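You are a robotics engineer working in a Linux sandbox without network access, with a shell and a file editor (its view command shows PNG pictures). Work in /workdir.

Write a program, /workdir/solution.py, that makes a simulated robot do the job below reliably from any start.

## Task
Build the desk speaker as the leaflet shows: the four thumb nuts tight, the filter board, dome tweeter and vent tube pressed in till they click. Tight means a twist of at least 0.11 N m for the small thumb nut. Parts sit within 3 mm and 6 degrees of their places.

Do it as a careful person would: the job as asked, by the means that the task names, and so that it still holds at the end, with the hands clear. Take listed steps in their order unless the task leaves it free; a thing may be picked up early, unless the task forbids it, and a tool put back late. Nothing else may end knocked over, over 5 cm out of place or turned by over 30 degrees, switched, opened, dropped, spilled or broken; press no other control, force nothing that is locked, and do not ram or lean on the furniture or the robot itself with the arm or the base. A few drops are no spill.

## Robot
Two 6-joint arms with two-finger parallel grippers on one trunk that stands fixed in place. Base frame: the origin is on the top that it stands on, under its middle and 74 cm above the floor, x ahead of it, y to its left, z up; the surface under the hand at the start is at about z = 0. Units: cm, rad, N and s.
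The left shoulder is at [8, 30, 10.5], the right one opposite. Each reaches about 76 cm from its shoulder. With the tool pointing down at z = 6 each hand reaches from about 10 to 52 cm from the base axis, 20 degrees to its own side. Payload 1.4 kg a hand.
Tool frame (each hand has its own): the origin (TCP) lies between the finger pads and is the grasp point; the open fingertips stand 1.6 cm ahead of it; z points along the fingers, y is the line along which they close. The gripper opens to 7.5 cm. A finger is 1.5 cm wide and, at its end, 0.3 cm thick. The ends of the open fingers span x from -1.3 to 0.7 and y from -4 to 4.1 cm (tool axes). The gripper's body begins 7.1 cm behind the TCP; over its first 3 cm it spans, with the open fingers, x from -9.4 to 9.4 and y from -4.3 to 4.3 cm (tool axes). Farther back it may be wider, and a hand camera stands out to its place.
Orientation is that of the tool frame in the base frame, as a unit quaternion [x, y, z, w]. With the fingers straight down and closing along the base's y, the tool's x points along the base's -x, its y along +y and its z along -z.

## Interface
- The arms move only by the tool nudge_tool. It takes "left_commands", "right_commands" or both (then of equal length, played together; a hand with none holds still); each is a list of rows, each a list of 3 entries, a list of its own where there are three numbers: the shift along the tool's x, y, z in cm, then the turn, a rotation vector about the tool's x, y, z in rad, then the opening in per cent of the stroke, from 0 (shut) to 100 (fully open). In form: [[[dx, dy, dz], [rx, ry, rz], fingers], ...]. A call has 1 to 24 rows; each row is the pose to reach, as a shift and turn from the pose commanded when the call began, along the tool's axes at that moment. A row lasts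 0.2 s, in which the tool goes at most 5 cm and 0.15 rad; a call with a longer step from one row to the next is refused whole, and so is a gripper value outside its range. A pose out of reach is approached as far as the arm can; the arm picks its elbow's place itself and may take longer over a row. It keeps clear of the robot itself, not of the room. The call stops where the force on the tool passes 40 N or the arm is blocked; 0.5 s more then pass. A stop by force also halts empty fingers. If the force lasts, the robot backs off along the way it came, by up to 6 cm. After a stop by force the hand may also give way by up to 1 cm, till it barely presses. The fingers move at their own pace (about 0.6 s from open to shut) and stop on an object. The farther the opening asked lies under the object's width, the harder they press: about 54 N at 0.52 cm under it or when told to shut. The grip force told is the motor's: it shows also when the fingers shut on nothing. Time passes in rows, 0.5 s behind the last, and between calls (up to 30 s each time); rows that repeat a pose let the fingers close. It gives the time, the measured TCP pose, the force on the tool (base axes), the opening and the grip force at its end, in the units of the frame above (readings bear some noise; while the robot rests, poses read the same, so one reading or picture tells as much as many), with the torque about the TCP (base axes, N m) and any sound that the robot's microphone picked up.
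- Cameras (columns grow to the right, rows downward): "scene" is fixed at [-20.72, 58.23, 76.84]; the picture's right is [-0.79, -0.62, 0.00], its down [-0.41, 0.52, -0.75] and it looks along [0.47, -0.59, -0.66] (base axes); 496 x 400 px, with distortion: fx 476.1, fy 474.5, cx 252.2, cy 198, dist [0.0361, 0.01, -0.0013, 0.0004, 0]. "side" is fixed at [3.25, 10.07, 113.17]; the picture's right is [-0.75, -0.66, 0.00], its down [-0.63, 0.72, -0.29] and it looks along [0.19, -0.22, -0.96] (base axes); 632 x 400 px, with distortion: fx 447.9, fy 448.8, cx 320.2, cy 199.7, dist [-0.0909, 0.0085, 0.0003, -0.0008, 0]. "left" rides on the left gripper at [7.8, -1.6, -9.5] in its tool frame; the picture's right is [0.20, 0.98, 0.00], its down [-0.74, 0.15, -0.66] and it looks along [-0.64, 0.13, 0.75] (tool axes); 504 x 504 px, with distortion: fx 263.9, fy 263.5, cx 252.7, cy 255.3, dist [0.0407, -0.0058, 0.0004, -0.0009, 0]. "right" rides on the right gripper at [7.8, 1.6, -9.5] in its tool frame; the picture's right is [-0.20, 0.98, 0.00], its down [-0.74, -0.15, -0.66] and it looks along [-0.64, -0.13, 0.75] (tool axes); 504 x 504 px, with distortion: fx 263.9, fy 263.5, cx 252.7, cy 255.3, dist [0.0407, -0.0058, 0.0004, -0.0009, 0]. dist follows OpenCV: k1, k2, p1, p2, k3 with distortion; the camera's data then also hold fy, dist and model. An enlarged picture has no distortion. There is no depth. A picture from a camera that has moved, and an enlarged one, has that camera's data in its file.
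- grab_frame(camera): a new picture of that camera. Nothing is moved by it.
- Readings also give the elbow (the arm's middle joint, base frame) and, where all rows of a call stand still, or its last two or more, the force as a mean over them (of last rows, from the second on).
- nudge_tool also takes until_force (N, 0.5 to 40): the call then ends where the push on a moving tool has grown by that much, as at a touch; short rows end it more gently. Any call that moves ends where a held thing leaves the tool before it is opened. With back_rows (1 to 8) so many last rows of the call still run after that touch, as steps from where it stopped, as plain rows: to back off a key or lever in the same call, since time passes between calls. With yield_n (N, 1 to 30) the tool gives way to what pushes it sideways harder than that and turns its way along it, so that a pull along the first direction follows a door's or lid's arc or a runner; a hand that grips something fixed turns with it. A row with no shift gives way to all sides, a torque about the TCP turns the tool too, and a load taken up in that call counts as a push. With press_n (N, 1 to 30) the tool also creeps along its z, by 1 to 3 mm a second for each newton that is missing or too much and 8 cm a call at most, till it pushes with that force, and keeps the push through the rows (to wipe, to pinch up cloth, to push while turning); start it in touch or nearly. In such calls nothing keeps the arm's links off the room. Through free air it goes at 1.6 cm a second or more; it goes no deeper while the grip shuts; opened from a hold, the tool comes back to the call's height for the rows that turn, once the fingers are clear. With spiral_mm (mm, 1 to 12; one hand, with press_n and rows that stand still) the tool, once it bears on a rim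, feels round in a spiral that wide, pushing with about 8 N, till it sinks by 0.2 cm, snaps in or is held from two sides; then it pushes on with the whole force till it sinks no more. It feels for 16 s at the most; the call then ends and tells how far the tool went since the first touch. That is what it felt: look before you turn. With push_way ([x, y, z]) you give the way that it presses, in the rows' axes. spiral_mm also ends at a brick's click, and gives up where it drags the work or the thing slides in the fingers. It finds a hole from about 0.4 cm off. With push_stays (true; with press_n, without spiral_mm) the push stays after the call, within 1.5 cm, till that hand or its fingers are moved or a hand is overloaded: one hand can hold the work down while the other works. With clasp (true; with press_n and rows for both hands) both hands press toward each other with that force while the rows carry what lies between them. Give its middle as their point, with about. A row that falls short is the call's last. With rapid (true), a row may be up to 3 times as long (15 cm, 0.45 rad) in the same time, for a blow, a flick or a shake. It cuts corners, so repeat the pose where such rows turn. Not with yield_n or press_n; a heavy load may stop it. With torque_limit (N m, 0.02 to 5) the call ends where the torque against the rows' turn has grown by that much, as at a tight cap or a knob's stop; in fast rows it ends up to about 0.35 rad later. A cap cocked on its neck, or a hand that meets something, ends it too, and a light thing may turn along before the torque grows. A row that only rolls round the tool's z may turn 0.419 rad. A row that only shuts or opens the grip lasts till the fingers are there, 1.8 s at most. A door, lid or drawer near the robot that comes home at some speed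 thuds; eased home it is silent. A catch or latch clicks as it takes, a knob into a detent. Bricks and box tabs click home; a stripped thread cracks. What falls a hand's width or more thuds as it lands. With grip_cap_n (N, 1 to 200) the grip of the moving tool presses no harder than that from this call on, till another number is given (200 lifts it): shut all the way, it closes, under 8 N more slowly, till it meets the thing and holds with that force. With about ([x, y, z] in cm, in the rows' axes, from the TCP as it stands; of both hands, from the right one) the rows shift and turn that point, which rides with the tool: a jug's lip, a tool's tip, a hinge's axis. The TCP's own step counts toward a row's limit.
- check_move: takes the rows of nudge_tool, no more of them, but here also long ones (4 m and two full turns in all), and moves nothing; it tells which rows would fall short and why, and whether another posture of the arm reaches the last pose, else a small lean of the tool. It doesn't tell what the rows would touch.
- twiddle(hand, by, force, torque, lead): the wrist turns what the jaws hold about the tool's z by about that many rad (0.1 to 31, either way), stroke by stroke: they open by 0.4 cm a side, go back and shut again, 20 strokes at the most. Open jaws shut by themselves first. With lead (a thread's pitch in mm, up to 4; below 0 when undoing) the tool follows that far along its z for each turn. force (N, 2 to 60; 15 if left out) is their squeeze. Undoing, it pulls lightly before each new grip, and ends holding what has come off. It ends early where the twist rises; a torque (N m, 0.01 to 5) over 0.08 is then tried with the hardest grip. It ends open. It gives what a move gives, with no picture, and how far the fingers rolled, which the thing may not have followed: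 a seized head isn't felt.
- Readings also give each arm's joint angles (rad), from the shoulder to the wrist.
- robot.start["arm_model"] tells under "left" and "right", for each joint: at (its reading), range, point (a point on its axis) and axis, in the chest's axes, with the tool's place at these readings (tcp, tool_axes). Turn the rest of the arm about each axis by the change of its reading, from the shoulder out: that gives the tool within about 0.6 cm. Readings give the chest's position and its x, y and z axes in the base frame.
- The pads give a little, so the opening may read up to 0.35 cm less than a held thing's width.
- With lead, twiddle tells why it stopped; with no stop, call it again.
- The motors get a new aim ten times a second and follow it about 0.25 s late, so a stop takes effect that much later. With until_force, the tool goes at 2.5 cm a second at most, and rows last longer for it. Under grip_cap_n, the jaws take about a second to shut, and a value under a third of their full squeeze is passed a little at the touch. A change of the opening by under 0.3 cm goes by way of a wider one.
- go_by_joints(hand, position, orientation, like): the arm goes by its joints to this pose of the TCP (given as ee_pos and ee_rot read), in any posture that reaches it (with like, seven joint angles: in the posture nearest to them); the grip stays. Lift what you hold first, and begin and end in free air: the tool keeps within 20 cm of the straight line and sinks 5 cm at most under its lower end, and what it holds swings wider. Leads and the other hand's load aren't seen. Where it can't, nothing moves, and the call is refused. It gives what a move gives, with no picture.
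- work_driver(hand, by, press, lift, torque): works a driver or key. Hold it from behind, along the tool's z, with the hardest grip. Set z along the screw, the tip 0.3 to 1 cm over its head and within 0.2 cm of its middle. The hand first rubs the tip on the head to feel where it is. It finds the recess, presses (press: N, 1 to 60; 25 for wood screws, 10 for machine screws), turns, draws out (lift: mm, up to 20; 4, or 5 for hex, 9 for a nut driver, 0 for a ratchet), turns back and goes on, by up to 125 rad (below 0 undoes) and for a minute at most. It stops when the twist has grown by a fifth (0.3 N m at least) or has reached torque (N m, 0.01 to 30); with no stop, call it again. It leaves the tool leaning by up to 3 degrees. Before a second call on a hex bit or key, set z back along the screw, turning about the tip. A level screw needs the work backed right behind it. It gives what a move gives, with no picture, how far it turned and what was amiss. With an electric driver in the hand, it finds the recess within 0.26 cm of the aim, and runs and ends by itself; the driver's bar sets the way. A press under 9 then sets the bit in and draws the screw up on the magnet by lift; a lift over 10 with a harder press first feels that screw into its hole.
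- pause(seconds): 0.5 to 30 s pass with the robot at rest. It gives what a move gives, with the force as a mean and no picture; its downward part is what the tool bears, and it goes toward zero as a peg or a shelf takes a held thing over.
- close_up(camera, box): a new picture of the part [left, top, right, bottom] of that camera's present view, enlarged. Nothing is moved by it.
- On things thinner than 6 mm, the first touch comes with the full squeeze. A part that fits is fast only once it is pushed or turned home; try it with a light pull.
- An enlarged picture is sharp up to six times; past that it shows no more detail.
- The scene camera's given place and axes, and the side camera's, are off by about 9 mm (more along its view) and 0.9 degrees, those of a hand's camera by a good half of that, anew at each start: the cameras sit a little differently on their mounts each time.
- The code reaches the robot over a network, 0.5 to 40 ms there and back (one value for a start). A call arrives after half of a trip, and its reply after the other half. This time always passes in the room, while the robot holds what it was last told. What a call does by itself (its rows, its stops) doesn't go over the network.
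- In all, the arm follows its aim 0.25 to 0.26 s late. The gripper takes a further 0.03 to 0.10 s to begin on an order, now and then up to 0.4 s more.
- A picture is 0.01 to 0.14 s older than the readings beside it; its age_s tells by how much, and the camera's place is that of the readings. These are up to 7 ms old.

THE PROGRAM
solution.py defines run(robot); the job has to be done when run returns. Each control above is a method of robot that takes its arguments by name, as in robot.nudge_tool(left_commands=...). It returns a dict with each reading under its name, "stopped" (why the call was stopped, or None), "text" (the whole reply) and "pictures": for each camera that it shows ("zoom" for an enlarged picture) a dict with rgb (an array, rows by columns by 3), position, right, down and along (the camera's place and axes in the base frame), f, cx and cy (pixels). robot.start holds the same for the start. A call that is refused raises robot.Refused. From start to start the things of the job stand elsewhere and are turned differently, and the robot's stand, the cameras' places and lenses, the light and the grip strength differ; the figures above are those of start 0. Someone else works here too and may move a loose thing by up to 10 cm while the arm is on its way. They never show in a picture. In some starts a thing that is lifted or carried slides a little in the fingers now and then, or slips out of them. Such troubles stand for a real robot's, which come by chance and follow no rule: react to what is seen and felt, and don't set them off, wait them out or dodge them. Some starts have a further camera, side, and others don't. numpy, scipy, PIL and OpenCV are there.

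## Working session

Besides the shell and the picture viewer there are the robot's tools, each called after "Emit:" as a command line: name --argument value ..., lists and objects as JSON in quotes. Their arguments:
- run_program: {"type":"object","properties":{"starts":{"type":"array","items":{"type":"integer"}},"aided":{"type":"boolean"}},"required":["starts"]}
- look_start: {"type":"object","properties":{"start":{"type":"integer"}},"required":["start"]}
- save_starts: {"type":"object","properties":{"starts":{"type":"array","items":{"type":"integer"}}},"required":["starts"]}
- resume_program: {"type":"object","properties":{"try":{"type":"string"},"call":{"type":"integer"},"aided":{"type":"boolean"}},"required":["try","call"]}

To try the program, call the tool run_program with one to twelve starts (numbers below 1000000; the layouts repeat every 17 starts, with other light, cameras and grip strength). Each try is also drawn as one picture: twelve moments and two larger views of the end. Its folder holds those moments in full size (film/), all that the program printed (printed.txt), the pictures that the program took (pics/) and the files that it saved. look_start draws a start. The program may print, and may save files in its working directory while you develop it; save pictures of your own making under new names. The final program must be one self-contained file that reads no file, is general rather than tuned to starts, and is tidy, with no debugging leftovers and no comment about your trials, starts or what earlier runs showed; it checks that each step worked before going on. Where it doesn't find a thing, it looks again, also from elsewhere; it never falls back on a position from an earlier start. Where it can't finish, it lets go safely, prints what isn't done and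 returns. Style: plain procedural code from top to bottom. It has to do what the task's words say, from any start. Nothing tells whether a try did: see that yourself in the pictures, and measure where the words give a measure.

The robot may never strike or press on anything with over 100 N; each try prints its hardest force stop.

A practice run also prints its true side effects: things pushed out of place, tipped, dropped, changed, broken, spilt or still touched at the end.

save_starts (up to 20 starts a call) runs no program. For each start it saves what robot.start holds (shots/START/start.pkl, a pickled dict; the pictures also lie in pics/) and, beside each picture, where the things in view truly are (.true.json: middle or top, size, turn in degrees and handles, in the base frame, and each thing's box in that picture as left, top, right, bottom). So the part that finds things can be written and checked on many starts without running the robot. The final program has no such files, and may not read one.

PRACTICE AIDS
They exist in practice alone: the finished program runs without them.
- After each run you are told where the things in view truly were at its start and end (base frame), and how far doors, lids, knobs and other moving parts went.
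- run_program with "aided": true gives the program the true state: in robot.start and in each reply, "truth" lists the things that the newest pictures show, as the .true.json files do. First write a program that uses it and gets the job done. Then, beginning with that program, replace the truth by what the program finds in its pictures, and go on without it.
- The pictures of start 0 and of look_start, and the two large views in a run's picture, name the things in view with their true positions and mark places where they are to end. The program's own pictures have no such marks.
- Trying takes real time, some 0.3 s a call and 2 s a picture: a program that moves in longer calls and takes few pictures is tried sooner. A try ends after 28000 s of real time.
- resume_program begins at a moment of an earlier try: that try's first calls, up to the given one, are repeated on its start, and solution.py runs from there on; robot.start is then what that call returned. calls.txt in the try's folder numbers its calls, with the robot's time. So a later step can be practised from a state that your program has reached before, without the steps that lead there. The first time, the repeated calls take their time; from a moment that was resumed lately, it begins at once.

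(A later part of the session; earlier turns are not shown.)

```bash
cd /workdir; cat src/6move.py src/8plan.py
```

```text
# ---------------------------------------------------------------- moving without hitting anything

STROKE = 7.5
SHAKE = np.array([0.014, 0.02, -0.018, 0.018, 0.014, 0.014])
# Lift of the forearm and fold of the arm, in rad, that a path may take to get over things.
DETOURS = [(0, 0), (0.1, 0.06), (0.2, 0.12), (0.1, 0.3), (0.35, 0.2), (0.25, 0.45), (0.55, 0.35), (0.4, 0.7), (0.75, 0.6)]


def call(name, **arguments):
    reply = getattr(W["robot"], name)(**arguments)
    if "left_ee_pos" in reply:
        read_arms(reply)
    W["clicks"] += any(line.startswith("heard") and "snap" in line for line in reply["text"].split("\n"))
    note_call(name, arguments, reply)  #DEV
    return reply


def hand_points(hand, gap):
    """Points on the fingers, the gripper's body and its camera, each with the room that it needs."""
    points, sections = [], np.array(FINGER)
    for z in (1.6, 1.1, 0.5, -0.2, -0.9, -1.8, -2.8, -3.9, -5.1, -6.6):
        back, inner, outer = (np.interp(-z, -sections[:, 0], column) for column in sections.T[1:])
        points += [(x, k * (gap / 2 + y), z, 0.17 - 0.06 * z) for x in np.linspace(0.68, back, 2 + int(0.7 - back))
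                   for y in (inner, outer) for k in SIDES]
    points += [(x, y, z, 0.8) for x in np.linspace(-9.4, 5, 8) for y in (-4.2, -1.4, 1.4, 4.2) for z in (-7.1, -12) if x < 0 or abs(y) < 2 or z < -8]
    housing = apply(camera_mount(hand), [(x, y, z) for x in (-2.2, 0, 2.2) for y in (-2.2, 0, 2.2) for z in (0, -2.5)])
    return np.vstack([points, np.c_[housing, np.full(len(housing), 0.8)]])


def edge_points(body, T, room):
    """Points along the edges of a body, thinned out, each with the room that it needs."""
    a, b = body["points"][body["ends"][:, 0]], body["points"][body["ends"][:, 1]]
    points = np.vstack([a + (b - a) * share for share in np.linspace(0, 1, 16)])
    points = points[np.unique(np.round(points / min(1.5, body["radius"] / 3)), axis=0, return_index=True)[1]]
    return np.c_[apply(T, points), np.full(len(points), room)]


def arm_points(frames):
    """Balls along the upper arm, the forearm and the wrist."""
    balls = [(2, (0, 0, 15)), (3, (0, 0, 0)), (3, (4, 0, 6)), (3, (14, 0, 6)), (4, (0, 0, 0)), (5, (0, 0, 0)), (6, (0, 0, -4))]
    return np.array([(*apply(frames[k], point), 5.0) for k, point in balls])


def obstacles(hand, skip=None, arms=True):
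    """What a hand has to keep clear of; without arms, the other arm is taken to be out of the way."""
    other = HANDS[hand == "left"]
    bodies = [(MAST, np.eye(4)), limbs(hand)[0]] + (limbs(other) + [(W[other]["shape"], where(W[other]))] if arms else limbs(other)[:1])
    return bodies + [(thing["shape"], where(thing)) for thing in known() if thing is not skip and thing is not W[hand]["load"]]


def on_grid(field, points):
    cell = np.clip(np.round(points[:, :2] - CELLS[0, :2]).astype(int), 0, (len(GRID_X) - 1, len(GRID_Y) - 1))
    return field.reshape(len(GRID_X), -1)[cell[:, 0], cell[:, 1]]


def distances(points, bodies, limit=7.0):
    """From each point to the nearest body or tall obstacle."""
    nearest = np.minimum(limit, np.maximum(on_grid(W["to tall"], points), points[:, 2] - on_grid(W["tall"], points)))
    for body, T in bodies:
        local = (points[:, :3] - T[:3, 3]) @ T[:3, :3]
        near = np.nonzero(np.linalg.norm(local - body["middle"], axis=1) < body["radius"] + limit)[0]
        if len(near):
            d = local[near].astype(np.float32) @ body["planes"][:, :3].T + np.where(body["lids"], -1e3, body["planes"][:, 3])
            d = np.maximum.reduceat(d, body["starts"], axis=1)
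            for h in np.nonzero(body["hole"])[0]:
                d[:, :h] = np.maximum(d[:, :h], -d[:, h:h + 1])
            nearest[near] = np.minimum(nearest[near], d[:, ~body["hole"]].min(1))
    return nearest


def clearance(hand, qs, points, bodies, tools=None, floors=0.0):
    """For each posture, how much more room than it needs the arm has; points ride with the tool."""
    chains = [chain(hand, q + W["x"][W[hand]["states"][OFFSET]]) for q in qs]
    tools = [frames[-1] for frames in chains] if tools is None else tools
    riding = np.vstack([np.c_[apply(T, points[:, :3]), points[:, 3]] for T in tools])
    balls = np.vstack([arm_points(frames) for frames in chains])
    rooms = [(distances(p, bodies, limit) - p[:, 3]).reshape(len(qs), -1).min(1) for p, limit in ((riding, 3.0), (balls, 7.0))]
    return np.min(rooms + [(p[:, 2] - p[:, 3]).reshape(len(qs), -1).min(1) - floors for p in (riding, balls)], 0)


def riding_points(hand):
    arm = W[hand]
    points = hand_points(hand, max(arm["gap"], arm["opening"]))
    return np.vstack([points, edge_points(arm["load"]["shape"], relative(arm, arm["load"])[0], 0.2)]) if arm["load"] else points


def route(hand, goal):
    """A clear path of joint readings from where the arm is to a goal, or None."""
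    start, points, bodies = W[hand]["q"], riding_points(hand), obstacles(hand)
    ends = np.minimum(1.0, clearance(hand, [start, goal], points, bodies)) - 0.15
    lows = [max(0, apply(where(dict(hand=hand, q=q)), points[:, :3])[:, 2].min() - 2.5) for q in (start, goal)]
    detours = [np.array([0, -fold, fold - lift, lift * 0.8, 0, 0]) for lift, fold in DETOURS]
    pairs = [(d, d) for d in detours] + [pair for d in detours[2:] for pair in ((d, detours[0]), (detours[0], d))]
    pairs += [detours[k] + W["rng"].normal(0, 0.25, (2, 6)) for k in W["rng"].integers(2, len(detours), 40)]
    for first, second in pairs:
        corners = np.clip([start, start + first, goal + second, goal], np.minimum(LOW + 0.03, start), np.maximum(HIGH - 0.03, start))
        marks = np.r_[0, np.cumsum(np.abs(np.diff(corners, axis=0)) @ (45, 45, 35, 22, 18, 12) + 1e-3)]
        along = np.linspace(0, marks[-1], 3 + int(marks[-1] / 2.5))
        path = np.array([np.interp(along, marks, column) for column in corners.T]).T
        needed = np.minimum(1.0, np.minimum(ends[0] + 0.12 * along, ends[1] + 0.12 * (marks[-1] - along)))
        floors = np.minimum(4.0, np.minimum(lows[0] + 0.15 * along, lows[1] + 0.15 * (marks[-1] - along)))
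        if all(np.all(clearance(hand, path[k::4], points, bodies, None, floors[k::4]) >= needed[k::4]) for k in (2, 0, 1, 3) if k < len(path)):
            return path
    return None


def between(A, B, count):
    way = untwist(inv(A) @ B)
    return [A @ twist(way * (k + 1) / count) for k in range(count)]


def nudge(hand, poses, **options):
    """Commands the tool, as the arm reads it, through these poses, and keeps track of where the command has got to."""
    arm, steps = W[hand], []
    for before, T in zip([arm["aimed"]] + poses, poses):
        way = untwist(inv(before) @ T)
        steps += between(before, T, 1 + int(max(np.linalg.norm(way[:3]) / 4.8, np.linalg.norm(way[3:]) / 0.145)))
    for first in range(0, len(steps), 24):
        start, part, fingers = arm["aimed"], steps[first:first + 24], min(100.0, 100 * arm["opening"] / STROKE)
        rows = [[row[:3].tolist(), row[3:].tolist(), fingers] for row in (untwist(inv(start) @ T) for T in part)]
        reply = call("nudge_tool", **{hand + "_commands": rows}, **options)
        here, arm["aimed"] = chain(hand, arm["q"])[-1], part[-1]
        if "row's line" in reply["text"]:
            passed = [start] + [T for a, b in zip([start] + part, part) for T in between(a, b, 12)]
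            arm["aimed"] = min(passed, key=lambda T: np.linalg.norm(T[:3, 3] - here[:3, 3]))
        elif reply["stopped"] or "out of reach" in reply["text"] or "press_n" in options:
            arm["aimed"] = here
        if reply["stopped"] or "out of reach" in reply["text"]:
            break
    return reply


def at_rest(hand):
    """Takes the place of a hand in free air as the one that it is commanded to."""
    W[hand]["aimed"] = chain(hand, W[hand]["q"])[-1]


def follow(hand, path):
    """Runs along a path, easing in and out. False if the arm was stopped."""
    at_rest(hand)
    tools = [chain(hand, q)[-1] for q in path]
    pace = (3.4, 0.11) if W[hand]["load"] else (4.2, 0.125)
    steps = [untwist(inv(a) @ b) for a, b in zip(tools, tools[1:])]
    marks = np.r_[0, np.cumsum([max(np.linalg.norm(s[:3]) / pace[0], np.linalg.norm(s[3:]) / pace[1], 1e-6) for s in steps])]
    for part in np.array_split(np.linspace(0, marks[-1], 601), 1 + int(marks[-1] / 21.5)):
        count = 3 + int(part[-1] - part[0])
        speed = np.minimum(1, np.minimum(np.arange(count) + 1, count - np.arange(count)) / 2)
        along = part[0] + (part[-1] - part[0]) * np.cumsum(speed) / speed.sum()
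        qs = np.array([np.interp(along, marks, column) for column in path.T]).T
        if nudge(hand, [chain(hand, q)[-1] for q in qs])["stopped"]:
            return False
    return True


def travel(hand, goal):
    """Takes the arm through free air to these joint readings."""
    if np.abs(goal - W[hand]["q"]).max() < 0.01:
        return True
    path = route(hand, goal)
    note("travel", hand, goal, "no route" if path is None else len(path))  #DEV
    return path is not None and follow(hand, path)


def as_read(hand, T):
    return chain(hand, readings_for(hand, T))[-1]


def line(hand, T, step, most=24):
    """Poses on the straight way to where the tool really is at T, so many cm apart."""
    start, end = W[hand]["aimed"], as_read(hand, T)
    way = untwist(inv(start) @ end)
    return between(start, end, min(most, 1 + int(max(np.linalg.norm(way[:3]) / step, np.linalg.norm(way[3:]) / 0.06))))


def shift(hand, T, step=1.2, **options):
    return nudge(hand, line(hand, T, step), **options)


def land(hand, T, step=1.2):
    """Goes to a pose in free air and shakes off the joints' friction there; what is left over is the arm's sag."""
    q = readings_for(hand, T)
    nudge(hand, line(hand, T, step, 14) + [chain(hand, q + SHAKE * share)[-1] for share in (1, -0.9, 0.75, -0.6, 0.45, -0.3, 0.15, 0)])
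    at_rest(hand)


def rise(hand, height, step=1.2):
    """Lifts the tool straight up, as far as the arm's reach allows."""
    T = where(W[hand])
    while height > 0.3 and joint_room(readings_for(hand, at(0, 0, height) @ T)) < 0:
        height -= 0.3
    return shift(hand, at(0, 0, height) @ T, step)


def set_fingers(hand, opening, **options):
    W[hand]["opening"] = min(opening, STROKE)
    return nudge(hand, [W[hand]["aimed"]] * 2, **options)


def posture(hand, turn, reach, height, tilt, roll=0.0):
    """Joint readings for the tool at a turn about the shoulder, a reach from it and a height, tilted outward."""
    T = at(*BASE[hand][:2], 0, turn) @ pose(ry(-tilt) @ rz(roll) @ DOWN, (reach, 0, height))
    return joint_angles(hand, T) - W["x"][W[hand]["states"][OFFSET]]


def park(hand):
    """Lifts an arm out of the other's way."""
    outward = 1 if hand == "left" else -1
    for turn, reach in ((0.7, 30), (0.35, 30), (0, 30), (0, 36), (-0.2, 36), (-0.5, 36)):
        q = posture(hand, outward * turn, reach, 26, 0.6)
        if clearance(hand, [q], riding_points(hand), obstacles(hand))[0] > 1.5 and travel(hand, q):
            return


def use(hand):
    """Clears the way for a hand."""
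    if W["working"] not in (None, hand):
        park(W["working"])
    W["working"] = hand
# ---------------------------------------------------------------- choosing a hand and a grip

# Grips on an upright part: x, y and height of the fingertips, turn of the closing line from the part's y, width, opening.
GRIPS = {
    "board": [(0, 0.105, 1.2, 0, 4.79, 6.0), (0, 1.1, 1.2, np.pi / 2, 2.8, 3.9), (0, -1.6, 1.2, np.pi / 2, 2.78, 3.9)],
    "ring": [(0, 0, 0.7, 0, 5.4, 6.6)],
    "brace": [(0, 0, 4.0, np.pi / 2, 0.9, 2.4)],
    "dowel": [(0, 0, 2.0, 0, 0.78, 2.4)],
    "baffle": [(1.93, 1.63, 0.1, 1.816, 5.37, 6.9), (2.0, -2.08, 0.1, 1.266, 5.76, 7.3), (6.2, -0.45, 0.1, 0, 2.86, 4.4),
               (-4.6, 5.52, 0.1, 0, 2.96, 4.4), (-4.6, -5.52, 0.1, 0, 2.96, 4.4)],
    "driver": [(0, 0, 3.9, 0, 2.24, 3.4)],
    "nut": [(0, 0, 0.45, 0, 1.77, 3.0)],
    "tube": [(0, 0, 3.85, 0, 4.0, 5.2)],
    "tweeter": [(0, 0, 2.05, 0, 5.2, 6.4)],
}
TILTS = np.radians([0, 8, 16, 24, 32, 40, 48, 56, 64, -8, -16, -24, -32])
TURNS = 24


def grip_pose(grip, tilt, turn):
    """The tool's pose in the part's frame; it is tilted about its closing line, the camera's side down."""
    x, y, z, yaw = grip[:4]
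    edge = np.clip(0.75 * tilt, -0.3, 0.55)
    z += max((0.68 - edge) * np.sin(tilt), (-0.4 - edge) * np.sin(tilt))
    return at(x, y, z, yaw + turn * 2 * np.pi / TURNS) @ pose(ry(-tilt) @ DOWN) @ at(-edge, 0, -1.6)


def grips_of(kind):
    """All ways to hold a part, as (grip, tilt, turn)."""
    turns = range(TURNS) if kind == "driver" or not SYMMETRY[kind] else (0, TURNS // 2)
    return [(grip, tilt, turn) for grip in GRIPS[kind] for tilt in TILTS for turn in turns]


def rough_readings(hand, T):
    return joint_angles(hand, T) - W["x"][W[hand]["states"][OFFSET]]


def strain(hand, tools):
    """How awkward it is for an arm to take these poses; None where it can't."""
    total = 0
    for T in tools:
        q = rough_readings(hand, T)
        if joint_room(q) < 0.035:
            return None
        rooms = np.minimum(q - LOW, HIGH - q)
        total += np.sum(0.03 / rooms) + 0.15 * abs(q[5]) + 0.3 * abs(q[4] - np.pi / 2)
    return total / len(tools)


def backed(thing, T):
    """The tool drawn back from a grip until the fingertips are well above the thing."""
    rise = apply(where(thing), thing["shape"]["points"])[:, 2].max() + 1.5 - apply(T, (0, 0, 1.6))[2]
    return at(0, 0, 0.5 * rise) @ T @ at(0, 0, 0.5 * rise / T[2, 2])


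def is_clear(hand, tools, opening, bodies):
    return clearance(hand, [rough_readings(hand, T) for T in tools], hand_points(hand, opening), bodies, tools).min() > 0


def choose(thing, start, goal, height, upright_tool=False):
    """The easiest way for one hand to take a thing from a pose and lower it from a height to a goal, or None."""
    kind, offers, checked = thing["kind"], [], {}
    there = dict(thing, on=None, T=start @ inv(twist(W["x"][thing["slot"]])))
    step = TURNS // SYMMETRY[kind] if SYMMETRY[kind] else 1
    for hand in HANDS:
        ends = {}
        for way in grips_of(kind):
            G = grip_pose(*way)
            if (start @ G)[2, 2] < -0.3 and not (upright_tool and way[1]):
                ends[way, 0] = [start @ G, backed(there, start @ G)]
            if (goal @ G)[2, 2] < -0.3:
                ends[way, 1] = [goal @ G, at(0, 0, height) @ goal @ G]
        costs = {key: strain(hand, tools) for key, tools in ends.items()}
        for ((grip, tilt, turn), end), cost in costs.items():
            for other in range(turn % step, TURNS, step) if end == 0 and cost is not None else ():
                keys = ((grip, tilt, turn), 0), ((grip, tilt, other), 1)
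                if costs.get(keys[1]) is not None:
                    total = cost + costs[keys[1]] + 1.5 * abs(tilt) + 0.4 * GRIPS[kind].index(grip) + 0.2 * (hand != W["working"])
                    total += sum(0.5 + 0.8 * (failed[1][::2] == (grip, turn)) for failed in thing["failed"] if failed and failed[0] == hand)
                    offers.append((total, hand, [(key, ends[key]) for key in keys]))
    around_it = {hand: obstacles(hand, thing, arms=False) for hand in HANDS}
    for total, hand, legs in sorted(offers, key=lambda offer: offer[0]):
        for ((grip, _, _), end), (low, high) in legs:
            key = hand, legs[end][0]
            if key not in checked:
                tools = [low @ twist(untwist(inv(low) @ high) * share) for share in (0, 0.25, 0.6, 1)]
                checked[key] = is_clear(hand, tools, grip[5] - 0.4 * end, around_it[hand] + [(thing["shape"], start)] * (1 - end))
            if not checked[key]:
                break
        else:
            G = grip_pose(*legs[0][0][0])
            return dict(hand=hand, grip=G, width=grip[4], opening=grip[5], goal=legs[1][1][0] @ inv(G), cost=total, way=legs[0][0][0])
    return None


def free_spots(thing):
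    """Bare places on the mat with room for a thing, the handiest first."""
    radius = np.linalg.norm(thing["shape"]["points"][:, :2], axis=1).max()
    radius = 7.5 if thing["kind"] == "baffle" else radius
    bare = cv2.morphologyEx(W["bare"].reshape(len(GRID_X), -1).astype(np.uint8), cv2.MORPH_CLOSE, np.ones((9, 9)))
    cells = CELLS[(cv2.distanceTransform(bare, cv2.DIST_L2, 5).ravel() > radius + 1) & np.all(CELLS[:, :2] % 3 == 0, 1)]
    room = distances(cells + (0, 0, 0.5), obstacles("left", thing, arms=False), radius + 5) - radius
    reach = np.array([np.linalg.norm(cells[:, :2] - BASE[hand][:2], axis=1) for hand in HANDS])
    own, far = (np.argmin([np.linalg.norm(where(t)[:3, 3] - BASE[hand]) for hand in HANDS]) for t in (thing, one("cabinet")))
    cost = np.maximum(np.abs(reach[own] - 32), 6) + np.maximum(np.abs(reach[far] - 32), 6) - 2 * room
    return cells[room > 2][np.argsort(cost[room > 2])]


def has_room(thing, T, bodies):
    return distances(edge_points(thing["shape"], T, 0), bodies).min() > 1.2


def plan(thing, goal, height, upright_tool=False):
    """The next move toward a goal: straight there, or to a free spot from which the goal can be reached."""
    start = where(thing)
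    way = choose(thing, start, goal, height, upright_tool)
    if way:
        return dict(way, final=True)
    yaws = np.arange(0, 2 * np.pi, np.pi / 6) if thing["kind"] in ("baffle", "board", "brace") else [0]
    bodies = obstacles("left", thing, arms=False)
    stops = (at(x, y, 0, yaw) for x, y, _ in free_spots(thing)[:40] for yaw in yaws)
    for stop in islice((T for T in stops if has_room(thing, T, bodies)), 60):
        way = choose(thing, start, stop, 3)
        if way and choose(thing, stop, goal, height, upright_tool):
            return dict(way, final=False)
    return None
```

```bash
cd /workdir; cat src/9hold.py src/9job.py
```

```text
# ---------------------------------------------------------------- taking, carrying and putting down

def look(hand, *things, margin=1.0):
    """Fits things in an enlarged picture of the first one. Tells whether that one was seen."""
    view = snap(hand, around(things[0], margin))
    return [sight(view, thing) for thing in things][0]


def find_again(hand, thing):
    """Looks round for a thing that isn't where it was: first from here, then from elsewhere."""
    if thing["state"] != "missing":
        lose(thing)
    observe(snap(hand))
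    return survey(lambda: thing["state"] != "missing")


def settle(hand, T, point, near, tries=3):
    """Lands the tool at a pose, and again while a point that rides with it is farther off than that."""
    for _ in range(tries):
        land(hand, T)
        error = apply(T, point) - apply(where(W[hand]), point)
        note("settle", error, np.degrees(untwist(inv(where(W[hand])) @ T)[3:]))  #DEV
        if np.linalg.norm(error * (1, 1, 0.7)) < near:
            break


def take(thing, way):
    """Picks a thing up in the planned way. False if it has moved or the grip failed."""
    hand, arm = way["hand"], W[way["hand"]]
    use(hand)
    arm["opening"], expected = way["opening"], where(thing)
    if not travel(hand, readings_for(hand, backed(thing, where(thing) @ way["grip"]))):
        thing["failed"].append((hand, way["way"]))
        return False
    loosen(thing, resting(where(thing), 0.15, 0.03, "part"))
    if not look(hand, thing, margin=1.5):
        find_again(hand, thing)
        return False
    change = untwist(inv(expected) @ where(thing))
    if np.linalg.norm(change[:3]) > 2 or np.linalg.norm(change[3:]) > 0.15:
        return False
    if np.linalg.norm(change[:3]) > 0.5:
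        shift(hand, backed(thing, where(thing) @ way["grip"]))
    land(hand, at(0, 0, 0.4) @ where(thing) @ way["grip"])
    if way["width"] < 2 or thing["kind"] == "baffle":
        look(hand, thing, margin=0.5)
    settle(hand, where(thing) @ way["grip"], (0, 0, 1.2), 0.1)
    gap = set_fingers(hand, 0)[hand + "_finger_gap"]
    if not -0.45 < gap - way["width"] < 0.2:
        set_fingers(hand, way["opening"])
        shift(hand, backed(thing, where(thing) @ way["grip"]))
        loosen(thing, resting(where(thing), 0.5, 0.1, thing["kind"]))
        thing["failed"].append((hand, way["way"]))
        return False
    hold(hand, thing, way)
    rise(hand, 4, 1.0)
    return check_load(hand)


def hold(hand, thing, way):
    """Notes that the fingers have closed on a thing, which centres it between them and squares it to them."""
    arm = W[hand]
    off = untwist(relative(arm, thing)[0] @ way["grip"]) * (1, 0, 1, 0, 1, 0)
    A = adjoint(way["grip"])
    put(thing, arm, twist(off) @ inv(way["grip"]), A @ np.diag(np.square([0.08, 0.03, 0.08, 0.015, 0.03, 0.02])) @ A.T + 1e-6 * np.eye(6))
    thing.update(state="held", way=way)
    thing.pop("share", None)
    arm["load"] = thing


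def check_load(hand, view=None):
    """Sees how the load sits in the fingers, where it may have slid. False if it is gone."""
    arm, thing = W[hand], W[hand]["load"]
    if arm["gap"] < thing["way"]["width"] - 0.55:
        note("dropped", thing["kind"])  #DEV
        arm["load"] = None
        put(thing, None, where(thing), [1] * 6)
        lose(thing)
        return False
    view, A = view or snap(hand, around(thing, 0.8)), adjoint(inv(relative(arm, thing)[0]) @ at(0, 0, 1.2))
    creep, slide = (A @ np.diag(np.square([x, 0.01, x, 0.004, turn, 0.004])) @ A.T for x, turn in ((0.025, 0.008), (0.3, 0.12)))
    loosen(thing, creep)
    others, (T, _, cov) = scene_of(view, thing), relative(view["camera"], thing)
    fit = best_fit(view, thing, others, T, cov, 0.4, 30)
    if fit[0] < 0.85 * thing.get("share", 1):
        other = best_fit(view, thing, others, T, cov + slide, 0.5, 16)
        if other[0] > max(0.38, fit[0] + 0.12):
            note("SLID", thing["kind"], untwist(inv(T) @ other[1]))  #DEV
            loosen(thing, slide)
            fit = other
    if fit[0] > 0.27:
        accept(view, thing, fit, others)
    thing.setdefault("share", max(0.5, fit[0]))
    return True


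def tool_for(hand, T):
    """The tool's pose that brings its load to a pose."""
    return T @ inv(relative(W[hand], W[hand]["load"])[0])


def let_go(hand, on, T, spread, state, height):
    """Opens the fingers, notes where the load now is and lifts the hand off it."""
    thing = W[hand]["load"]
    set_fingers(hand, thing["way"]["opening"] - 0.4)
    put(thing, on, T, spread)
    thing["state"], W[hand]["load"] = state, None
    rise(hand, height)


def set_down(hand, goal):
    """Stands the load on the mat."""
    thing = W[hand]["load"]
    if not travel(hand, readings_for(hand, tool_for(hand, at(0, 0, 3) @ goal))) or not check_load(hand):
        return False
    land(hand, tool_for(hand, at(0, 0, 0.6) @ goal))
    shift(hand, tool_for(hand, at(0, 0, -0.4) @ goal), 0.25)
    shift(hand, where(W[hand]))
    T = upright(where(thing), 0)
    let_go(hand, None, T, resting(T, 0.25, 0.05, "part"), "loose", 4)
    return True


def put_away(hand):
    """Stands a load that couldn't be fitted on a free spot, so that it can be taken another way."""
    thing, bodies = W[hand]["load"], obstacles(hand)
    thing["failed"].append((hand, thing["way"]["way"]))
    stops = (at(x, y, 0, yaw) for x, y, _ in free_spots(thing)[:150] for yaw in np.arange(0, 2 * np.pi, np.pi / 4))
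    for stop in stops:
        tools = [tool_for(hand, at(0, 0, z) @ stop) for z in (0, 3)]
        if strain(hand, tools) and is_clear(hand, tools, thing["way"]["opening"], bodies) and has_room(thing, stop, bodies):
            return set_down(hand, stop) or not W[hand]["load"]
    return False
# ---------------------------------------------------------------- the job

# The leaflet's steps: the part, what it goes on, its place there, the heights above that place from which it is
# lowered and at which the fit begins, and the force that seats it.
STEPS = [("board", "cabinet", (6.2, 0, 1.2), 7.0, 0.38, 14), ("ring", "cabinet", (-4.6, 0, 1.2), 7.0, 2.0, 8),
         ("brace", "cabinet", (1.8, 0, 1.2), 7.0, 6.0, 8),
         *[("dowel", "cabinet", (10.3 * a, 5.8 * b, 5.4), 3.0, 1.8, 6) for a, b in CORNERS],
         ("baffle", "cabinet", (0, 0, 7.2), 2.5, 1.2, 10), ("driver", "baffle", (-4.6, 0, -2.42), 5.5, 1.4, 8),
         *[("nut", "baffle", (-4.6 + 3.32 * a, 3.32 * b, 1.6), 2.2, 1.0, 3) for a, b in CORNERS],
         ("tube", "baffle", (6.2, -3.4, -2.4), 4.6, 3.6, 14), ("tweeter", "baffle", (6.2, 2.7, -0.6), 2.8, 1.8, 14)]
CLICKING = ("board", "tube", "tweeter")
# Parts without a chamfer can be tipped in, a corner first: that corner, the lean toward it and how far it starts inside.
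TIPPING = {"board": ((2, 2.8), (0.07, 0.05), 0.3), "brace": ((0.45, 5.75), (0.17, 0.035), 0.3),
           "tube": ((1.06, 1.06), (0.1, 0.1), 0.22), "tweeter": ((1.2, 1.2), (0.1, 0.1), 0.22)}


def look_at_work(host, view):
    """Fits the speaker in a picture. Tells whether the piece that takes the next part was seen."""
    rest = [thing for thing in known("fitted") + [one("cabinet")] if thing is not host and thing["kind"] in LANDMARKS]
    return [sight(view, thing) for thing in [host] + rest][0]


def find_work(hand, host):
    """Makes sure of where the speaker stands; it may have been moved."""
    cabinet, view = one("cabinet"), snap(hand)
    for sideways, yaw in ((0.1, 0.01), (1, 0.08), (5, 0.3)):
        loosen(cabinet, resting(where(cabinet), sideways, yaw, "cabinet"))
        if look_at_work(host, view):
            return True
    return False


def misfit(job):
    """Shift and turn of the part from its place."""
    return untwist(inv(job["place"]) @ relative(job["host"], job["thing"])[0])


def aim(job, height, sideways=(0, 0), turn=(0, 0, 0), pivot=(0, 0)):
    """The tool's pose with the part turned about a point of its foot, and that point so high over its place."""
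    mouth = where(job["host"]) @ job["place"] @ at(*np.add(pivot, sideways), height)
    return tool_for(job["hand"], mouth @ twist((0, 0, 0, *turn)) @ inv(at(*pivot, 0)))


def inspect(job):
    """Looks at the part in the fingers and at where it is to go. False if the part is gone."""
    view = snap(job["hand"], around(job["thing"], 1.5))
    look_at_work(job["host"], view)
    return check_load(job["hand"], view)


def drop_in(job, off):
    """Lowers the part straight onto its hole."""
    hand, entry = job["hand"], job["entry"]
    settle(hand, aim(job, entry + 0.3, off), relative(W[hand], job["thing"])[0][:3, 3], 0.07)
    shift(hand, aim(job, entry - 0.8, off), 0.25)


def tip_in(job):
    """Dips a corner of the part into its hole, slides it against the far side and rights the part there."""
    hand, entry, (corner, lean, inset) = job["hand"], job["entry"], TIPPING[job["thing"]["kind"]]
    points, bodies, ways = hand_points(hand, W[hand]["gap"]), obstacles(hand), []
    for side in np.array(CORNERS):
        turn, pivot = np.array([-side[1] * lean[1], side[0] * lean[0], 0]), side * corner
        script = [(0.4, -inset, 1), (-0.8, -inset, 1), (-0.8, 0.7, 1), (-0.95, 0.5, -0.1), (-1.1, 0, 0)]
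        tools = [aim(job, entry + height, side * push, turn * share, pivot) for height, push, share in script]
        qs = [readings_for(hand, T) for T in tools]
        room = min(10 * min(joint_room(q) for q in qs), clearance(hand, qs[:1], points, bodies, tools[:1])[0], 0.5)
        ways.append((room + W["rng"].uniform(0, 0.15), tools))
    tools = max(ways, key=lambda way: way[0])[1]
    land(hand, tools[0])
    poses = [as_read(hand, T) for T in tools]
    nudge(hand, [T for a, b, count in zip(poses, poses[1:], (5, 7, 9, 3)) for T in between(a, b, count)])


def enter(job, attempt):
    """Starts the part in its hole. False if it stays on the rim or is gone."""
    hand, entry = job["hand"], job["entry"]
    land(hand, aim(job, entry + 0.6))
    if not inspect(job):
        return False
    if job["thing"]["kind"] in TIPPING and attempt % 3:
        tip_in(job)
    else:
        drop_in(job, W["rng"].normal(0, 0.025 * min(attempt, 5), 2))
    off = misfit(job)
    note("ENTER", job["thing"]["kind"], attempt, off[:3] - (0, 0, entry), np.degrees(off[3:]))  #DEV
    depth = 0.5 if job["thing"]["kind"] == "brace" else min(0.3, 0.55 * entry)
    return off[2] < entry - depth and np.linalg.norm(off[:2]) < 0.3


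def push(job, force):
    """Pushes the part down until it bears with that force, and eases off."""
    hand = job["hand"]
    if not shift(hand, aim(job, -0.3 - force / 7), 0.5, until_force=force)["stopped"]:
        shift(hand, aim(job, misfit(job)[2]))
    note("PUSH", job["thing"]["kind"], force, misfit(job)[:3], np.degrees(misfit(job)[3:]))  #DEV


def is_home(job):
    if job["thing"]["kind"] in CLICKING:
        return W["clicks"] > job["clicks"]
    return misfit(job)[2] < 0.18


def push_home(job):
    """Pushes the part until it is seated; where the fingertips may be in the way, it takes a higher grip."""
    hand, thing = job["hand"], job["thing"]
    for share in (1, 1.6, 2.1):
        if share > 2 and misfit(job)[2] < 0.6:
            before = relative(job["host"], thing)[0]
            set_fingers(hand, thing["way"]["width"] + 0.5)
            shift(hand, at(0, 0, 0.3) @ where(W[hand]), 0.2)
            set_fingers(hand, 0)
            put(thing, W[hand], inv(where(W[hand])) @ where(job["host"]) @ before, [0.05, 0.05, 0.1, 0.01, 0.01, 0.01])
        push(job, share * job["force"])
        if is_home(job):
            return True
        if not inspect(job):
            return False
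        if is_home(job):
            return True
    return False


def screw(job):
    """Runs the nut down its stud and tightens it."""
    hand = job["hand"]
    push(job, job["force"])
    for _ in range(3):
        reply = call("twiddle", hand=hand, by=31, force=20, torque=0.16, lead=1.0)
        at_rest(hand)
        W[hand]["opening"] = W[hand]["gap"]
        snap(hand, around(job["thing"], 1.5))
        note("TWIDDLE", misfit(job), truth_place(job["thing"]), repr(reply["text"][reply["text"].index("chest axes"):]))  #DEV
        if "twist" in reply["text"]:
            break
    return True


def insert(hand, step, place):
    """Brings the load over its place and seats it. False if it isn't there in the end."""
    kind, host, _, high, entry, force = step
    job = dict(hand=hand, thing=W[hand]["load"], host=one(host), place=place, entry=entry, force=force, clicks=W["clicks"])
    for _ in range(3):
        above = aim(job, high)
        if not travel(hand, readings_for(hand, above)) or not find_work(hand, job["host"]) or not check_load(hand):
            return False
        if np.linalg.norm(aim(job, high)[:3, 3] - above[:3, 3]) < 1:
            break
    if high - entry > 2:
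        land(hand, aim(job, high))
    for attempt in range(9):
        if enter(job, attempt) and (screw(job) if kind == "nut" else push_home(job)):
            let_go(hand, job["host"], place, [0.03, 0.03, 0.2, 0.005, 0.005, 0.01], "fitted", high)
            seen = look(hand, job["thing"])
            note("PLACED", kind, seen, misfit(job)[:3], truth_place(job["thing"]))  #DEV
            return True
        if not W[hand]["load"]:
            return False
        shift(hand, aim(job, entry + 0.6, misfit(job)[:2]), 0.6)
    shift(hand, aim(job, high))
    return False


def do_step(step):
    """Fetches a part and fits it, beginning anew where that fails."""
    kind, host = step[0], one(step[1])
    for attempt in range(8):
        if not survey(lambda: any(thing["kind"] == kind for thing in known("loose"))):
            return False
        goal = where(host) @ at(*step[2])
        thing = min((thing for thing in known("loose") if thing["kind"] == kind),
                    key=lambda thing: np.linalg.norm(where(thing)[:3, 3] - goal[:3, 3]) + 30 * len(thing["failed"]))
        way = plan(thing, goal, step[3], kind == "nut")
        note("PLAN", kind, way and (way["hand"], GRIPS[kind].index(way["way"][0]), round(np.degrees(way["way"][1])), way["way"][2], way["final"], round(float(way["cost"]), 2)))  #DEV
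        if way is None:
            if thing["failed"][-1:] == [None]:
                return False
            thing["failed"].append(None)
            continue
        hand, place = way["hand"], inv(where(host)) @ way["goal"]
        if take(thing, way) and (insert(hand, step, place) if way["final"] else set_down(hand, way["goal"])):
            if way["final"]:
                return True
        elif W[hand]["load"] and not put_away(hand):
            return False
    return False


def run(robot):
    if not resumed(robot):  #DEV
      begin(robot)  #DEV
      calibrate()  #DEV
      survey(lambda: not known("missing"), 8)  #DEV
    try:  #DEV
      for k, step in enumerate(STEPS):  #DEV
        if k < W.get("step", 0) or k in DEV["skip"].get(START, ()): continue  #DEV
        checkpoint(k)  #DEV
        if k >= DEV["stop"]: break  #DEV
        if not do_step(step):  #DEV
            note("FAILED", k, step[0])  #DEV
            if step[0] in ("baffle", "driver") or W["left"]["load"] or W["right"]["load"]: break  #DEV
      if W["working"]: park(W["working"])  #DEV
    finally:  #DEV
      note_end()  #DEV
```

```bash
cd /workdir; cat dev/devlib.py dev/build.py dev/go.sh dev/sum.sh; cat /tmp/p.py; cat /tmp/r.py; cat /tmp/r2.py; cat /tmp/d.py; ls runs | tail -30
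```

```text
import builtins, time, pickle, os, gzip
np.set_printoptions(precision=2, suppress=True, linewidth=200)
DEV = dict(file=None, calls=[], n=0, pics=0, truth={}, save=True, t0=time.time(), cpu0=time.process_time(), max_calls=1100, max_pics=330, max_cpu=700, max_wall=2400)
class Budget(BaseException): pass
SHORT={'desk speaker cabinet':'cabinet','damping ring':'ring','window brace':'brace','walnut dowel':'dowel','front baffle':'baffle','bass driver':'driver','filter board':'board','small thumb nut':'nut','dome tweeter':'tweeter','bass vent tube':'tube'}
def note(*a):
    if DEV['file'] is None: DEV['file'] = open('log.txt', 'w')
    builtins.print(f"[{DEV['n']}]", *a, file=DEV['file'], flush=True)
def truth_error(thing):
    L = [t for t in DEV['truth'] or [] if SHORT.get(t['name']) == thing['kind'] and 'centre' in t]
    if not L: return ''
    T = where(thing); c = apply(T, thing['shape']['middle'])
    t = min(L, key=lambda t: np.linalg.norm(c - t['centre']))
    return f"err {c - t['centre']} tilt {t['tilt']}"
def note_found(thing):
    T = where(thing); note('FOUND', thing['kind'], T[:3, 3], f"yaw {np.degrees(np.arctan2(T[1,0],T[0,0])):.0f}", truth_error(thing))
START = int(os.getcwd().split('start')[-1]) if 'start' in os.getcwd() else -1
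DEV['skip'] = {}; DEV['fits'] = []
def note_fit(view, thing, T, best, blur, cov, others):
    keep_fit(dict(n=DEV['n'], pic=view['pic'], camera=view['camera']['name'], balance=view['balance'], kind=thing['kind'], state=thing.get('state'), body=thing['shape'], T=T, cov=cov, others=others, fitted=best[1], share=best[0]))
    d = untwist(inv(T) @ best[1])
    note('fit', view['camera']['name'], f"pic{view.get('pic')}", thing['kind'], thing.get('state', ''), f"share {best[0]:.2f} col {best[3]:.2f} blur {blur:.1f} d", d[:3], np.degrees(d[3:]).round(1))
    view.setdefault('fits', []).append((thing['shape'], best[1], scene_of(view, thing), best[0]))
    if DEV['save'] and view['focal'][0] > 280 and view['camera']['name'] in HANDS: cv2.imwrite(f"f{view['pic']:03d}.jpg", overlay(view))
def overlay(view):
    img = np.clip(view['smooth'][:, :, ::-1], 0, 255).astype(np.uint8).copy()
    for body, T, others, s in view.get('fits', []):
        for u in outline(view, body, T, others, 900)[1]: cv2.circle(img, tuple(np.round(u * 16).astype(int).tolist()), 9, (255, 0, 255) if s > .4 else (0, 0, 255), -1, cv2.LINE_AA, 4)
    return img
def note_call(name, arguments, reply):
    DEV['n'] += 1
    if DEV['n'] > DEV['max_calls'] or DEV['pics'] > DEV['max_pics'] or time.process_time() - DEV['cpu0'] > DEV['max_cpu'] or time.time() - DEV['t0'] > DEV['max_wall']: raise Budget()
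    if reply.get('truth'): DEV['truth'] = reply['truth'] if isinstance(reply['truth'], list) else reply['truth']['things']
    DEV['all'].update({t['name']: t for t in DEV['truth'] or []})
    DEV['pics'] += len(reply.get('pictures') or {})
    keep = {k: v for k, v in reply.items() if k != 'pictures'}
    keep['pictures'] = {c: {a: b for a, b in p.items() if a != 'rgb'} for c, p in (reply.get('pictures') or {}).items()}
    DEV['calls'].append((name, arguments, keep))
    if 'time' in reply:
        h = arguments.get('hand') or ('left' if 'left_commands' in arguments else 'right')
        extra = {k: v for k, v in arguments.items() if not k.endswith('commands') and k != 'hand'}
        odd = [l for l in reply['text'].split('\n') if not l.startswith(('time', 'left', 'right', 'chest', 'stopped')) or 'reach' in l]
        note(name, h, f"t={reply['time']:.1f} rows {len(arguments.get(h + '_commands', []))}", extra or '', 'at', where(W[h])[:3, 3], 'lag', (W[h]['aimed'] @ twist(np.r_[tuple(arguments[h + '_commands'][-1][:2])]))[:3, 3] - reply[h + '_ee_pos'] if name == 'nudge_tool' else '', 'F', reply[h + '_ft_force'], 'gap', reply[h + '_finger_gap'], reply[h + '_grasp_force'], (reply['stopped'] or '')[:62], *odd)
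def note_end():
    pickle.dump(DEV['calls'], open('calls.pkl', 'wb')); pickle.dump(DEV['fits'], open('fits.pkl', 'wb'))
    for t in known(): note('end', t['kind'], t['state'], where(t)[:3, 3], truth_error(t))
    note('rss', __import__('resource').getrusage(0).ru_maxrss // 1024, 'cpu', time.process_time(), 'pics', DEV['pics'], 'wall', time.time() - DEV['t0'])
DEV['stop'] = 99; DEV['resume'] = None
def checkpoint(k):
    W['step'] = k; note('CHECKPOINT step', k, 'call', DEV['n'], f"cpu {time.process_time() - DEV['cpu0']:.0f} wall {time.time() - DEV['t0']:.0f}")
    pickle.dump(({a: b for a, b in W.items() if a != 'robot'}, DEV['n'], DEV['pics'], DEV['all']), gzip.open(f'ck{k}.pkl', 'wb', 1))
def resumed(robot):
    if not DEV['resume']: return False
    w, DEV['n'], DEV['pics'], DEV['all'] = pickle.load(gzip.open(DEV['resume'], 'rb')); W.clear(); W.update(w, robot=robot)
    W.setdefault('clicks', 0)
    for t in W['things']: t.setdefault('failed', [])
    for t in W['things']: t['shape'] = SHAPES['empty holder' if t['kind'] == 'holder' and t['state'] != 'missing' else t['kind']]
    return True
def truth_place(thing):
    """true place of the thing in the true cabinet's frame"""
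    L = [t for t in DEV['truth'] or [] if SHORT.get(t['name']) == thing['kind'] and 'centre' in t]; c = DEV['all'].get('desk speaker cabinet')
    if not L or not c: return ''
    C = at(*c['centre'][:2], 0, np.radians(c['yaw'])); m = apply(inv(where(one('cabinet'))) @ where(thing), thing['shape']['middle'])
    t = min(L, key=lambda t: np.linalg.norm(apply(inv(C), t['centre']) - m))
    return f"TRUE in cabinet {apply(inv(C), t['centre'])} foot {t['foot_top_z']} yaw {t['yaw'] - c['yaw']:.0f} tilt {t['tilt']} cabinet {c['centre']} {c['yaw']}"
DEV['all'] = {}

def keep_fit(f):
    names = {id(b): k for k, b in SHAPES.items()}; names.update({id(b): k for k, b in enumerate(LIMBS)}); names[id(MAST)] = 'MAST'
    for h in HANDS: names[id(W[h]['shape'])] = (h, W[h]['drawn'])
    f['body'] = names.get(id(f['body']), f['kind']); f['others'] = [(names.get(id(b)), T) for b, T in f['others']]; DEV['fits'].append(f)
def body_of(k): return gripper_shape(*k) if isinstance(k, tuple) else MAST if k == 'MAST' else LIMBS[k] if isinstance(k, int) else SHAPES[k]
import sys,glob,re
mode=sys.argv[1] if len(sys.argv)>1 else 'dev'
parts=[open(f).read().rstrip('\n') for f in sorted(glob.glob('/workdir/src/*.py'))]
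if mode!='final': parts.insert(1,open('/workdir/dev/devlib.py').read())
parts+=[open(f).read() for f in sys.argv[2:]]
s='\n\n\n'.join(parts)+'\n'
if mode=='final': s=''.join(l for l in s.splitlines(True) if not l.rstrip().endswith('#DEV'))
compile(s,'solution.py','exec')
open('/workdir/dev/lib.py' if mode=='lib' else '/workdir/solution.py','w').write(s)
#!/bin/bash
# go.sh [stop] [resume pickle]  -> dev build
echo "DEV['stop']=${1:-99}; DEV['resume']='$2'" > /tmp/opt.py
cd /workdir && python3 dev/build.py dev /tmp/opt.py ${@:3}
#!/bin/bash
# sum.sh NNN : one line per start
for d in $(ls -d /workdir/runs/$1_start* | sort -V); do python3 - $d <<'P'
import sys,re
L=open(sys.argv[1]+'/log.txt').read().split('\n'); out=[]; t=0
for l in L:
    w=l.split()
    if len(w)<2: continue
    m=re.search(r' t=([\d.]+)',l); t=m.group(1) if m else t
    k=w[1]
    if k=='CHECKPOINT': out.append('|'+w[3]+':')
    elif k=='PLAN': out.append('NOPLAN' if w[3]=='None' else w[3][2]+w[5].strip(',')+('>' if 'False' in l else ''))
    elif k=='ENTER': out.append('e')
    elif k=='PUSH': out.append('p')
    elif k=='TWIDDLE': out.append('w')
    elif k=='PLACED': out.append({'True':'+','None':'?','False':'X'}[w[3]])
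    elif k in('lost','dropped','SLID','FAILED','MOVED','WRONG','PUTAWAY'): out.append(f' {k}({w[2]}) ')
    elif 'no route' in l and out[-1:]!=['~']: out.append('~')
    elif k=='rss': out.append(f' || t={t} calls {w[0]} rss {w[2]} cpu {float(w[4]):.0f} wall {float(w[8]):.0f}')
    if 'thud' in l: out.append(' THUD ')
    if 'crack' in l: out.append(' CRACK ')
print(sys.argv[1].split('start')[-1],''.join(out))
P
done
# offline planner test on the true layouts
import sys,pickle,time; sys.path.insert(0,'/workdir/dev')
import lib; from lib import *
from truth import things, SHORT
lib.DEV['file']=open('/dev/null','w')
class R: pass
JOBS=[("board",6.2,0,1.2,7),("ring",-4.6,0,1.2,7),("brace",1.8,0,1.2,7)]+[("dowel",10.3*a,5.8*b,5.4,3) for a,b in CORNERS]+[("baffle",0,0,7.2,2.5),("driver",-4.6,0,4.78,5.5)]+[("nut",-4.6+3.32*a,3.32*b,8.8,2) for a,b in CORNERS]+[("tube",6.2,-3.4,4.8,4.6),("tweeter",6.2,2.7,6.6,2.8)]
for n in map(int,sys.argv[1:]):
    r=R(); r.start=pickle.load(open(f'/workdir/shots/{n}/start.pkl','rb')); begin(r)
    for name in W['cameras']:
        v=develop(name,r.start['pictures'][name])
    for t in things(n):
        k=SHORT.get(t['name'])
        if not k: continue
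        th=next((x for x in W['things'] if x['kind']==k and x['state']=='missing'),None)
        if th is None: continue
        c=t['centre']; yaw=np.radians(t['yaw'])
        put(th,None,at(c[0],c[1],{'brace':.6,'baffle':1.2}.get(k,0),yaw),[.01]*6); th['state']='loose'
        if k=='brace':
            th['T']=at(c[0],c[1],.6,yaw+np.pi/2*0)
            h=one('holder'); put(h,None,at(c[0],c[1],0,yaw),[.01]*6); h.update(state='loose',shape=SHAPES['empty holder'])
    for name in W['cameras']:
        v=develop(name,r.start['pictures'][name]); note_bench(v,unexplained(v))
    out=[]; t0=time.time()
    for k,x,y,z,h in JOBS:
        th=next((t for t in known('loose') if t['kind']==k),None)
        if th is None: out.append(k[:3]+'?'); continue
        goal=where(one('cabinet'))@at(x,y,z); p=plan(th,goal,h,k=='nut'); s=k[:3]+':'
        if p and not p['final']:
            s+=f"{p['hand'][0]}{np.degrees(p['way'][1]):.0f}>"; put(th,None,p['goal'],[.01]*6); p=plan(th,goal,h,k=='nut')
        s+=f"{p['hand'][0]}{np.degrees(p['way'][1]):.0f}"+(f"g{GRIPS[k].index(p['way'][0])}" if len(GRIPS[k])>1 else '') if p else 'FAIL'
        out.append(s); put(th,one('cabinet'),at(x,y,z),[.01]*6); th['state']='fitted'
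    print(n,*out,f"{time.time()-t0:.0f}s",flush=True)
import sys,pickle,gzip; sys.path.insert(0,'/workdir/dev')
import lib; from lib import *
lib.DEV['file']=open('/dev/null','w')
def load(f):
    w=pickle.load(gzip.open(f,'rb'))[0]; W.clear(); W.update(w)
if __name__=='__main__':
  import glob
  ims=[]
  for f in sys.argv[1:]:
    load(f)
    for h in HANDS:
        q=W[h]['q']; print(f,h,q,where(W[h])[:3,3],clearance(h,[q],riding_points(h),obstacles(h)))
    im=np.dstack([W['bare'].reshape(len(GRID_X),-1)*0,W['bare'].reshape(len(GRID_X),-1)*120,W['tall']*5]).astype(np.uint8)
    im[...,0]=(W['to tall']<0)*255
    im=cv2.resize(im[::-1,::-1],None,fx=3,fy=3,interpolation=0); ims.append(im)
  cv2.imwrite('/tmp/a.png',np.hstack(ims))
import sys; sys.path.insert(0,'/tmp')
from r import *
import re
def why(hand,q,points,bodies):
    fr=chain(hand,q+W['x'][W[hand]['states'][OFFSET]]); rid=np.c_[apply(fr[-1],points[:,:3]),points[:,3]]; balls=arm_points(fr); out=[]
    for nm,p,l in(('tool',rid,3),('arm',balls,7)):
        d=distances(p,[],l)-p[:,3]; out.append((d.min(),nm,'tall',p[d.argmin(),:3].round(0)))
        T0=W['to tall']; W['to tall']=T0*0+99
        for k,b in enumerate(bodies):
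            d=distances(p,[b],l)-p[:,3]; out.append((d.min(),nm,next((n for n,s in SHAPES.items() if len(s['points'])==len(b[0]['points'])),k),p[d.argmin(),:3].round(0)))
        W['to tall']=T0
    return [(round(float(o[0]),1),)+o[1:] for o in sorted(out,key=lambda o:o[0])[:2]]
for s in sys.argv[1:]:
    run=f'runs/{s}'; calls=pickle.load(open(run+'/calls.pkl','rb')); ck=0; seen=set()
    for l in open(run+'/log.txt'):
        if 'CHECKPOINT' in l: ck=int(l.split()[3])
        if 'no route' in l and ck not in seen:
            seen.add(ck); n=int(l[1:l.index(']')]); hand=l.split()[2]; goal=np.array(re.findall(r'-?\d+\.\d*',l[l.index('[',2):]),float)
            load(run+f'/ck{ck}.pkl'); r=next((c[2] for c in calls[:n][::-1] if 'time' in c[2]),None)
            if r: read_arms(r)
            P,B=riding_points(hand),obstacles(hand); q=W[hand]['q']
            print(s,'step',ck,n,hand,where(W[hand])[:3,3].round(0),'->',where(dict(hand=hand,q=goal))[:3,3].round(0),q.round(2),goal,route(hand,goal) is not None)
            print('   start',why(hand,q,P,B)); print('   goal',why(hand,goal,P,B))
import sys,pickle,glob,json; sys.path.insert(0,'/workdir/dev')
import lib; from lib import *
lib.DEV['file']=sys.stdout
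def view_of(run,f):
    name=sorted(glob.glob(run+'/pics/*.png')); name=[n for n in name if not n.split('/')[-1].startswith('000')][f['pic']-1]
    j=json.load(open(name[:-3]+'json')); j['rgb']=cv2.imread(name)[:,:,::-1].copy()
    W.update(cameras={'c':dict(balance=f['balance'].copy(),trust=1e6,name='c')},rng=np.random.default_rng(0))
    return develop('c',j)
if __name__=='__main__':
 for run in sorted(glob.glob('runs/010*')):
  for f in pickle.load(open(run+'/fits.pkl','rb')):
    if f['kind']=='driver' and f['share']>.4 and f['camera'] in HANDS and f['pic']:
        v=view_of(run,f); t=bolt_turn(v,f['fitted'],f['others']); print(run,f['pic'],None if t is None else np.degrees(t).round(2))
005_start20
005_start3
005_start37
006_start0
006_start11
006_start4
006_start6
007_start0
007_start13
007_start4
007_start9
008_start3
009_start3
010_start0
010_start11
010_start14
010_start3
010_start4
010_start6
011_start6
012_start0
012_start1
012_start10
012_start12
012_start14
012_start3
012_start4
012_start5
012_start7
012_start8
```

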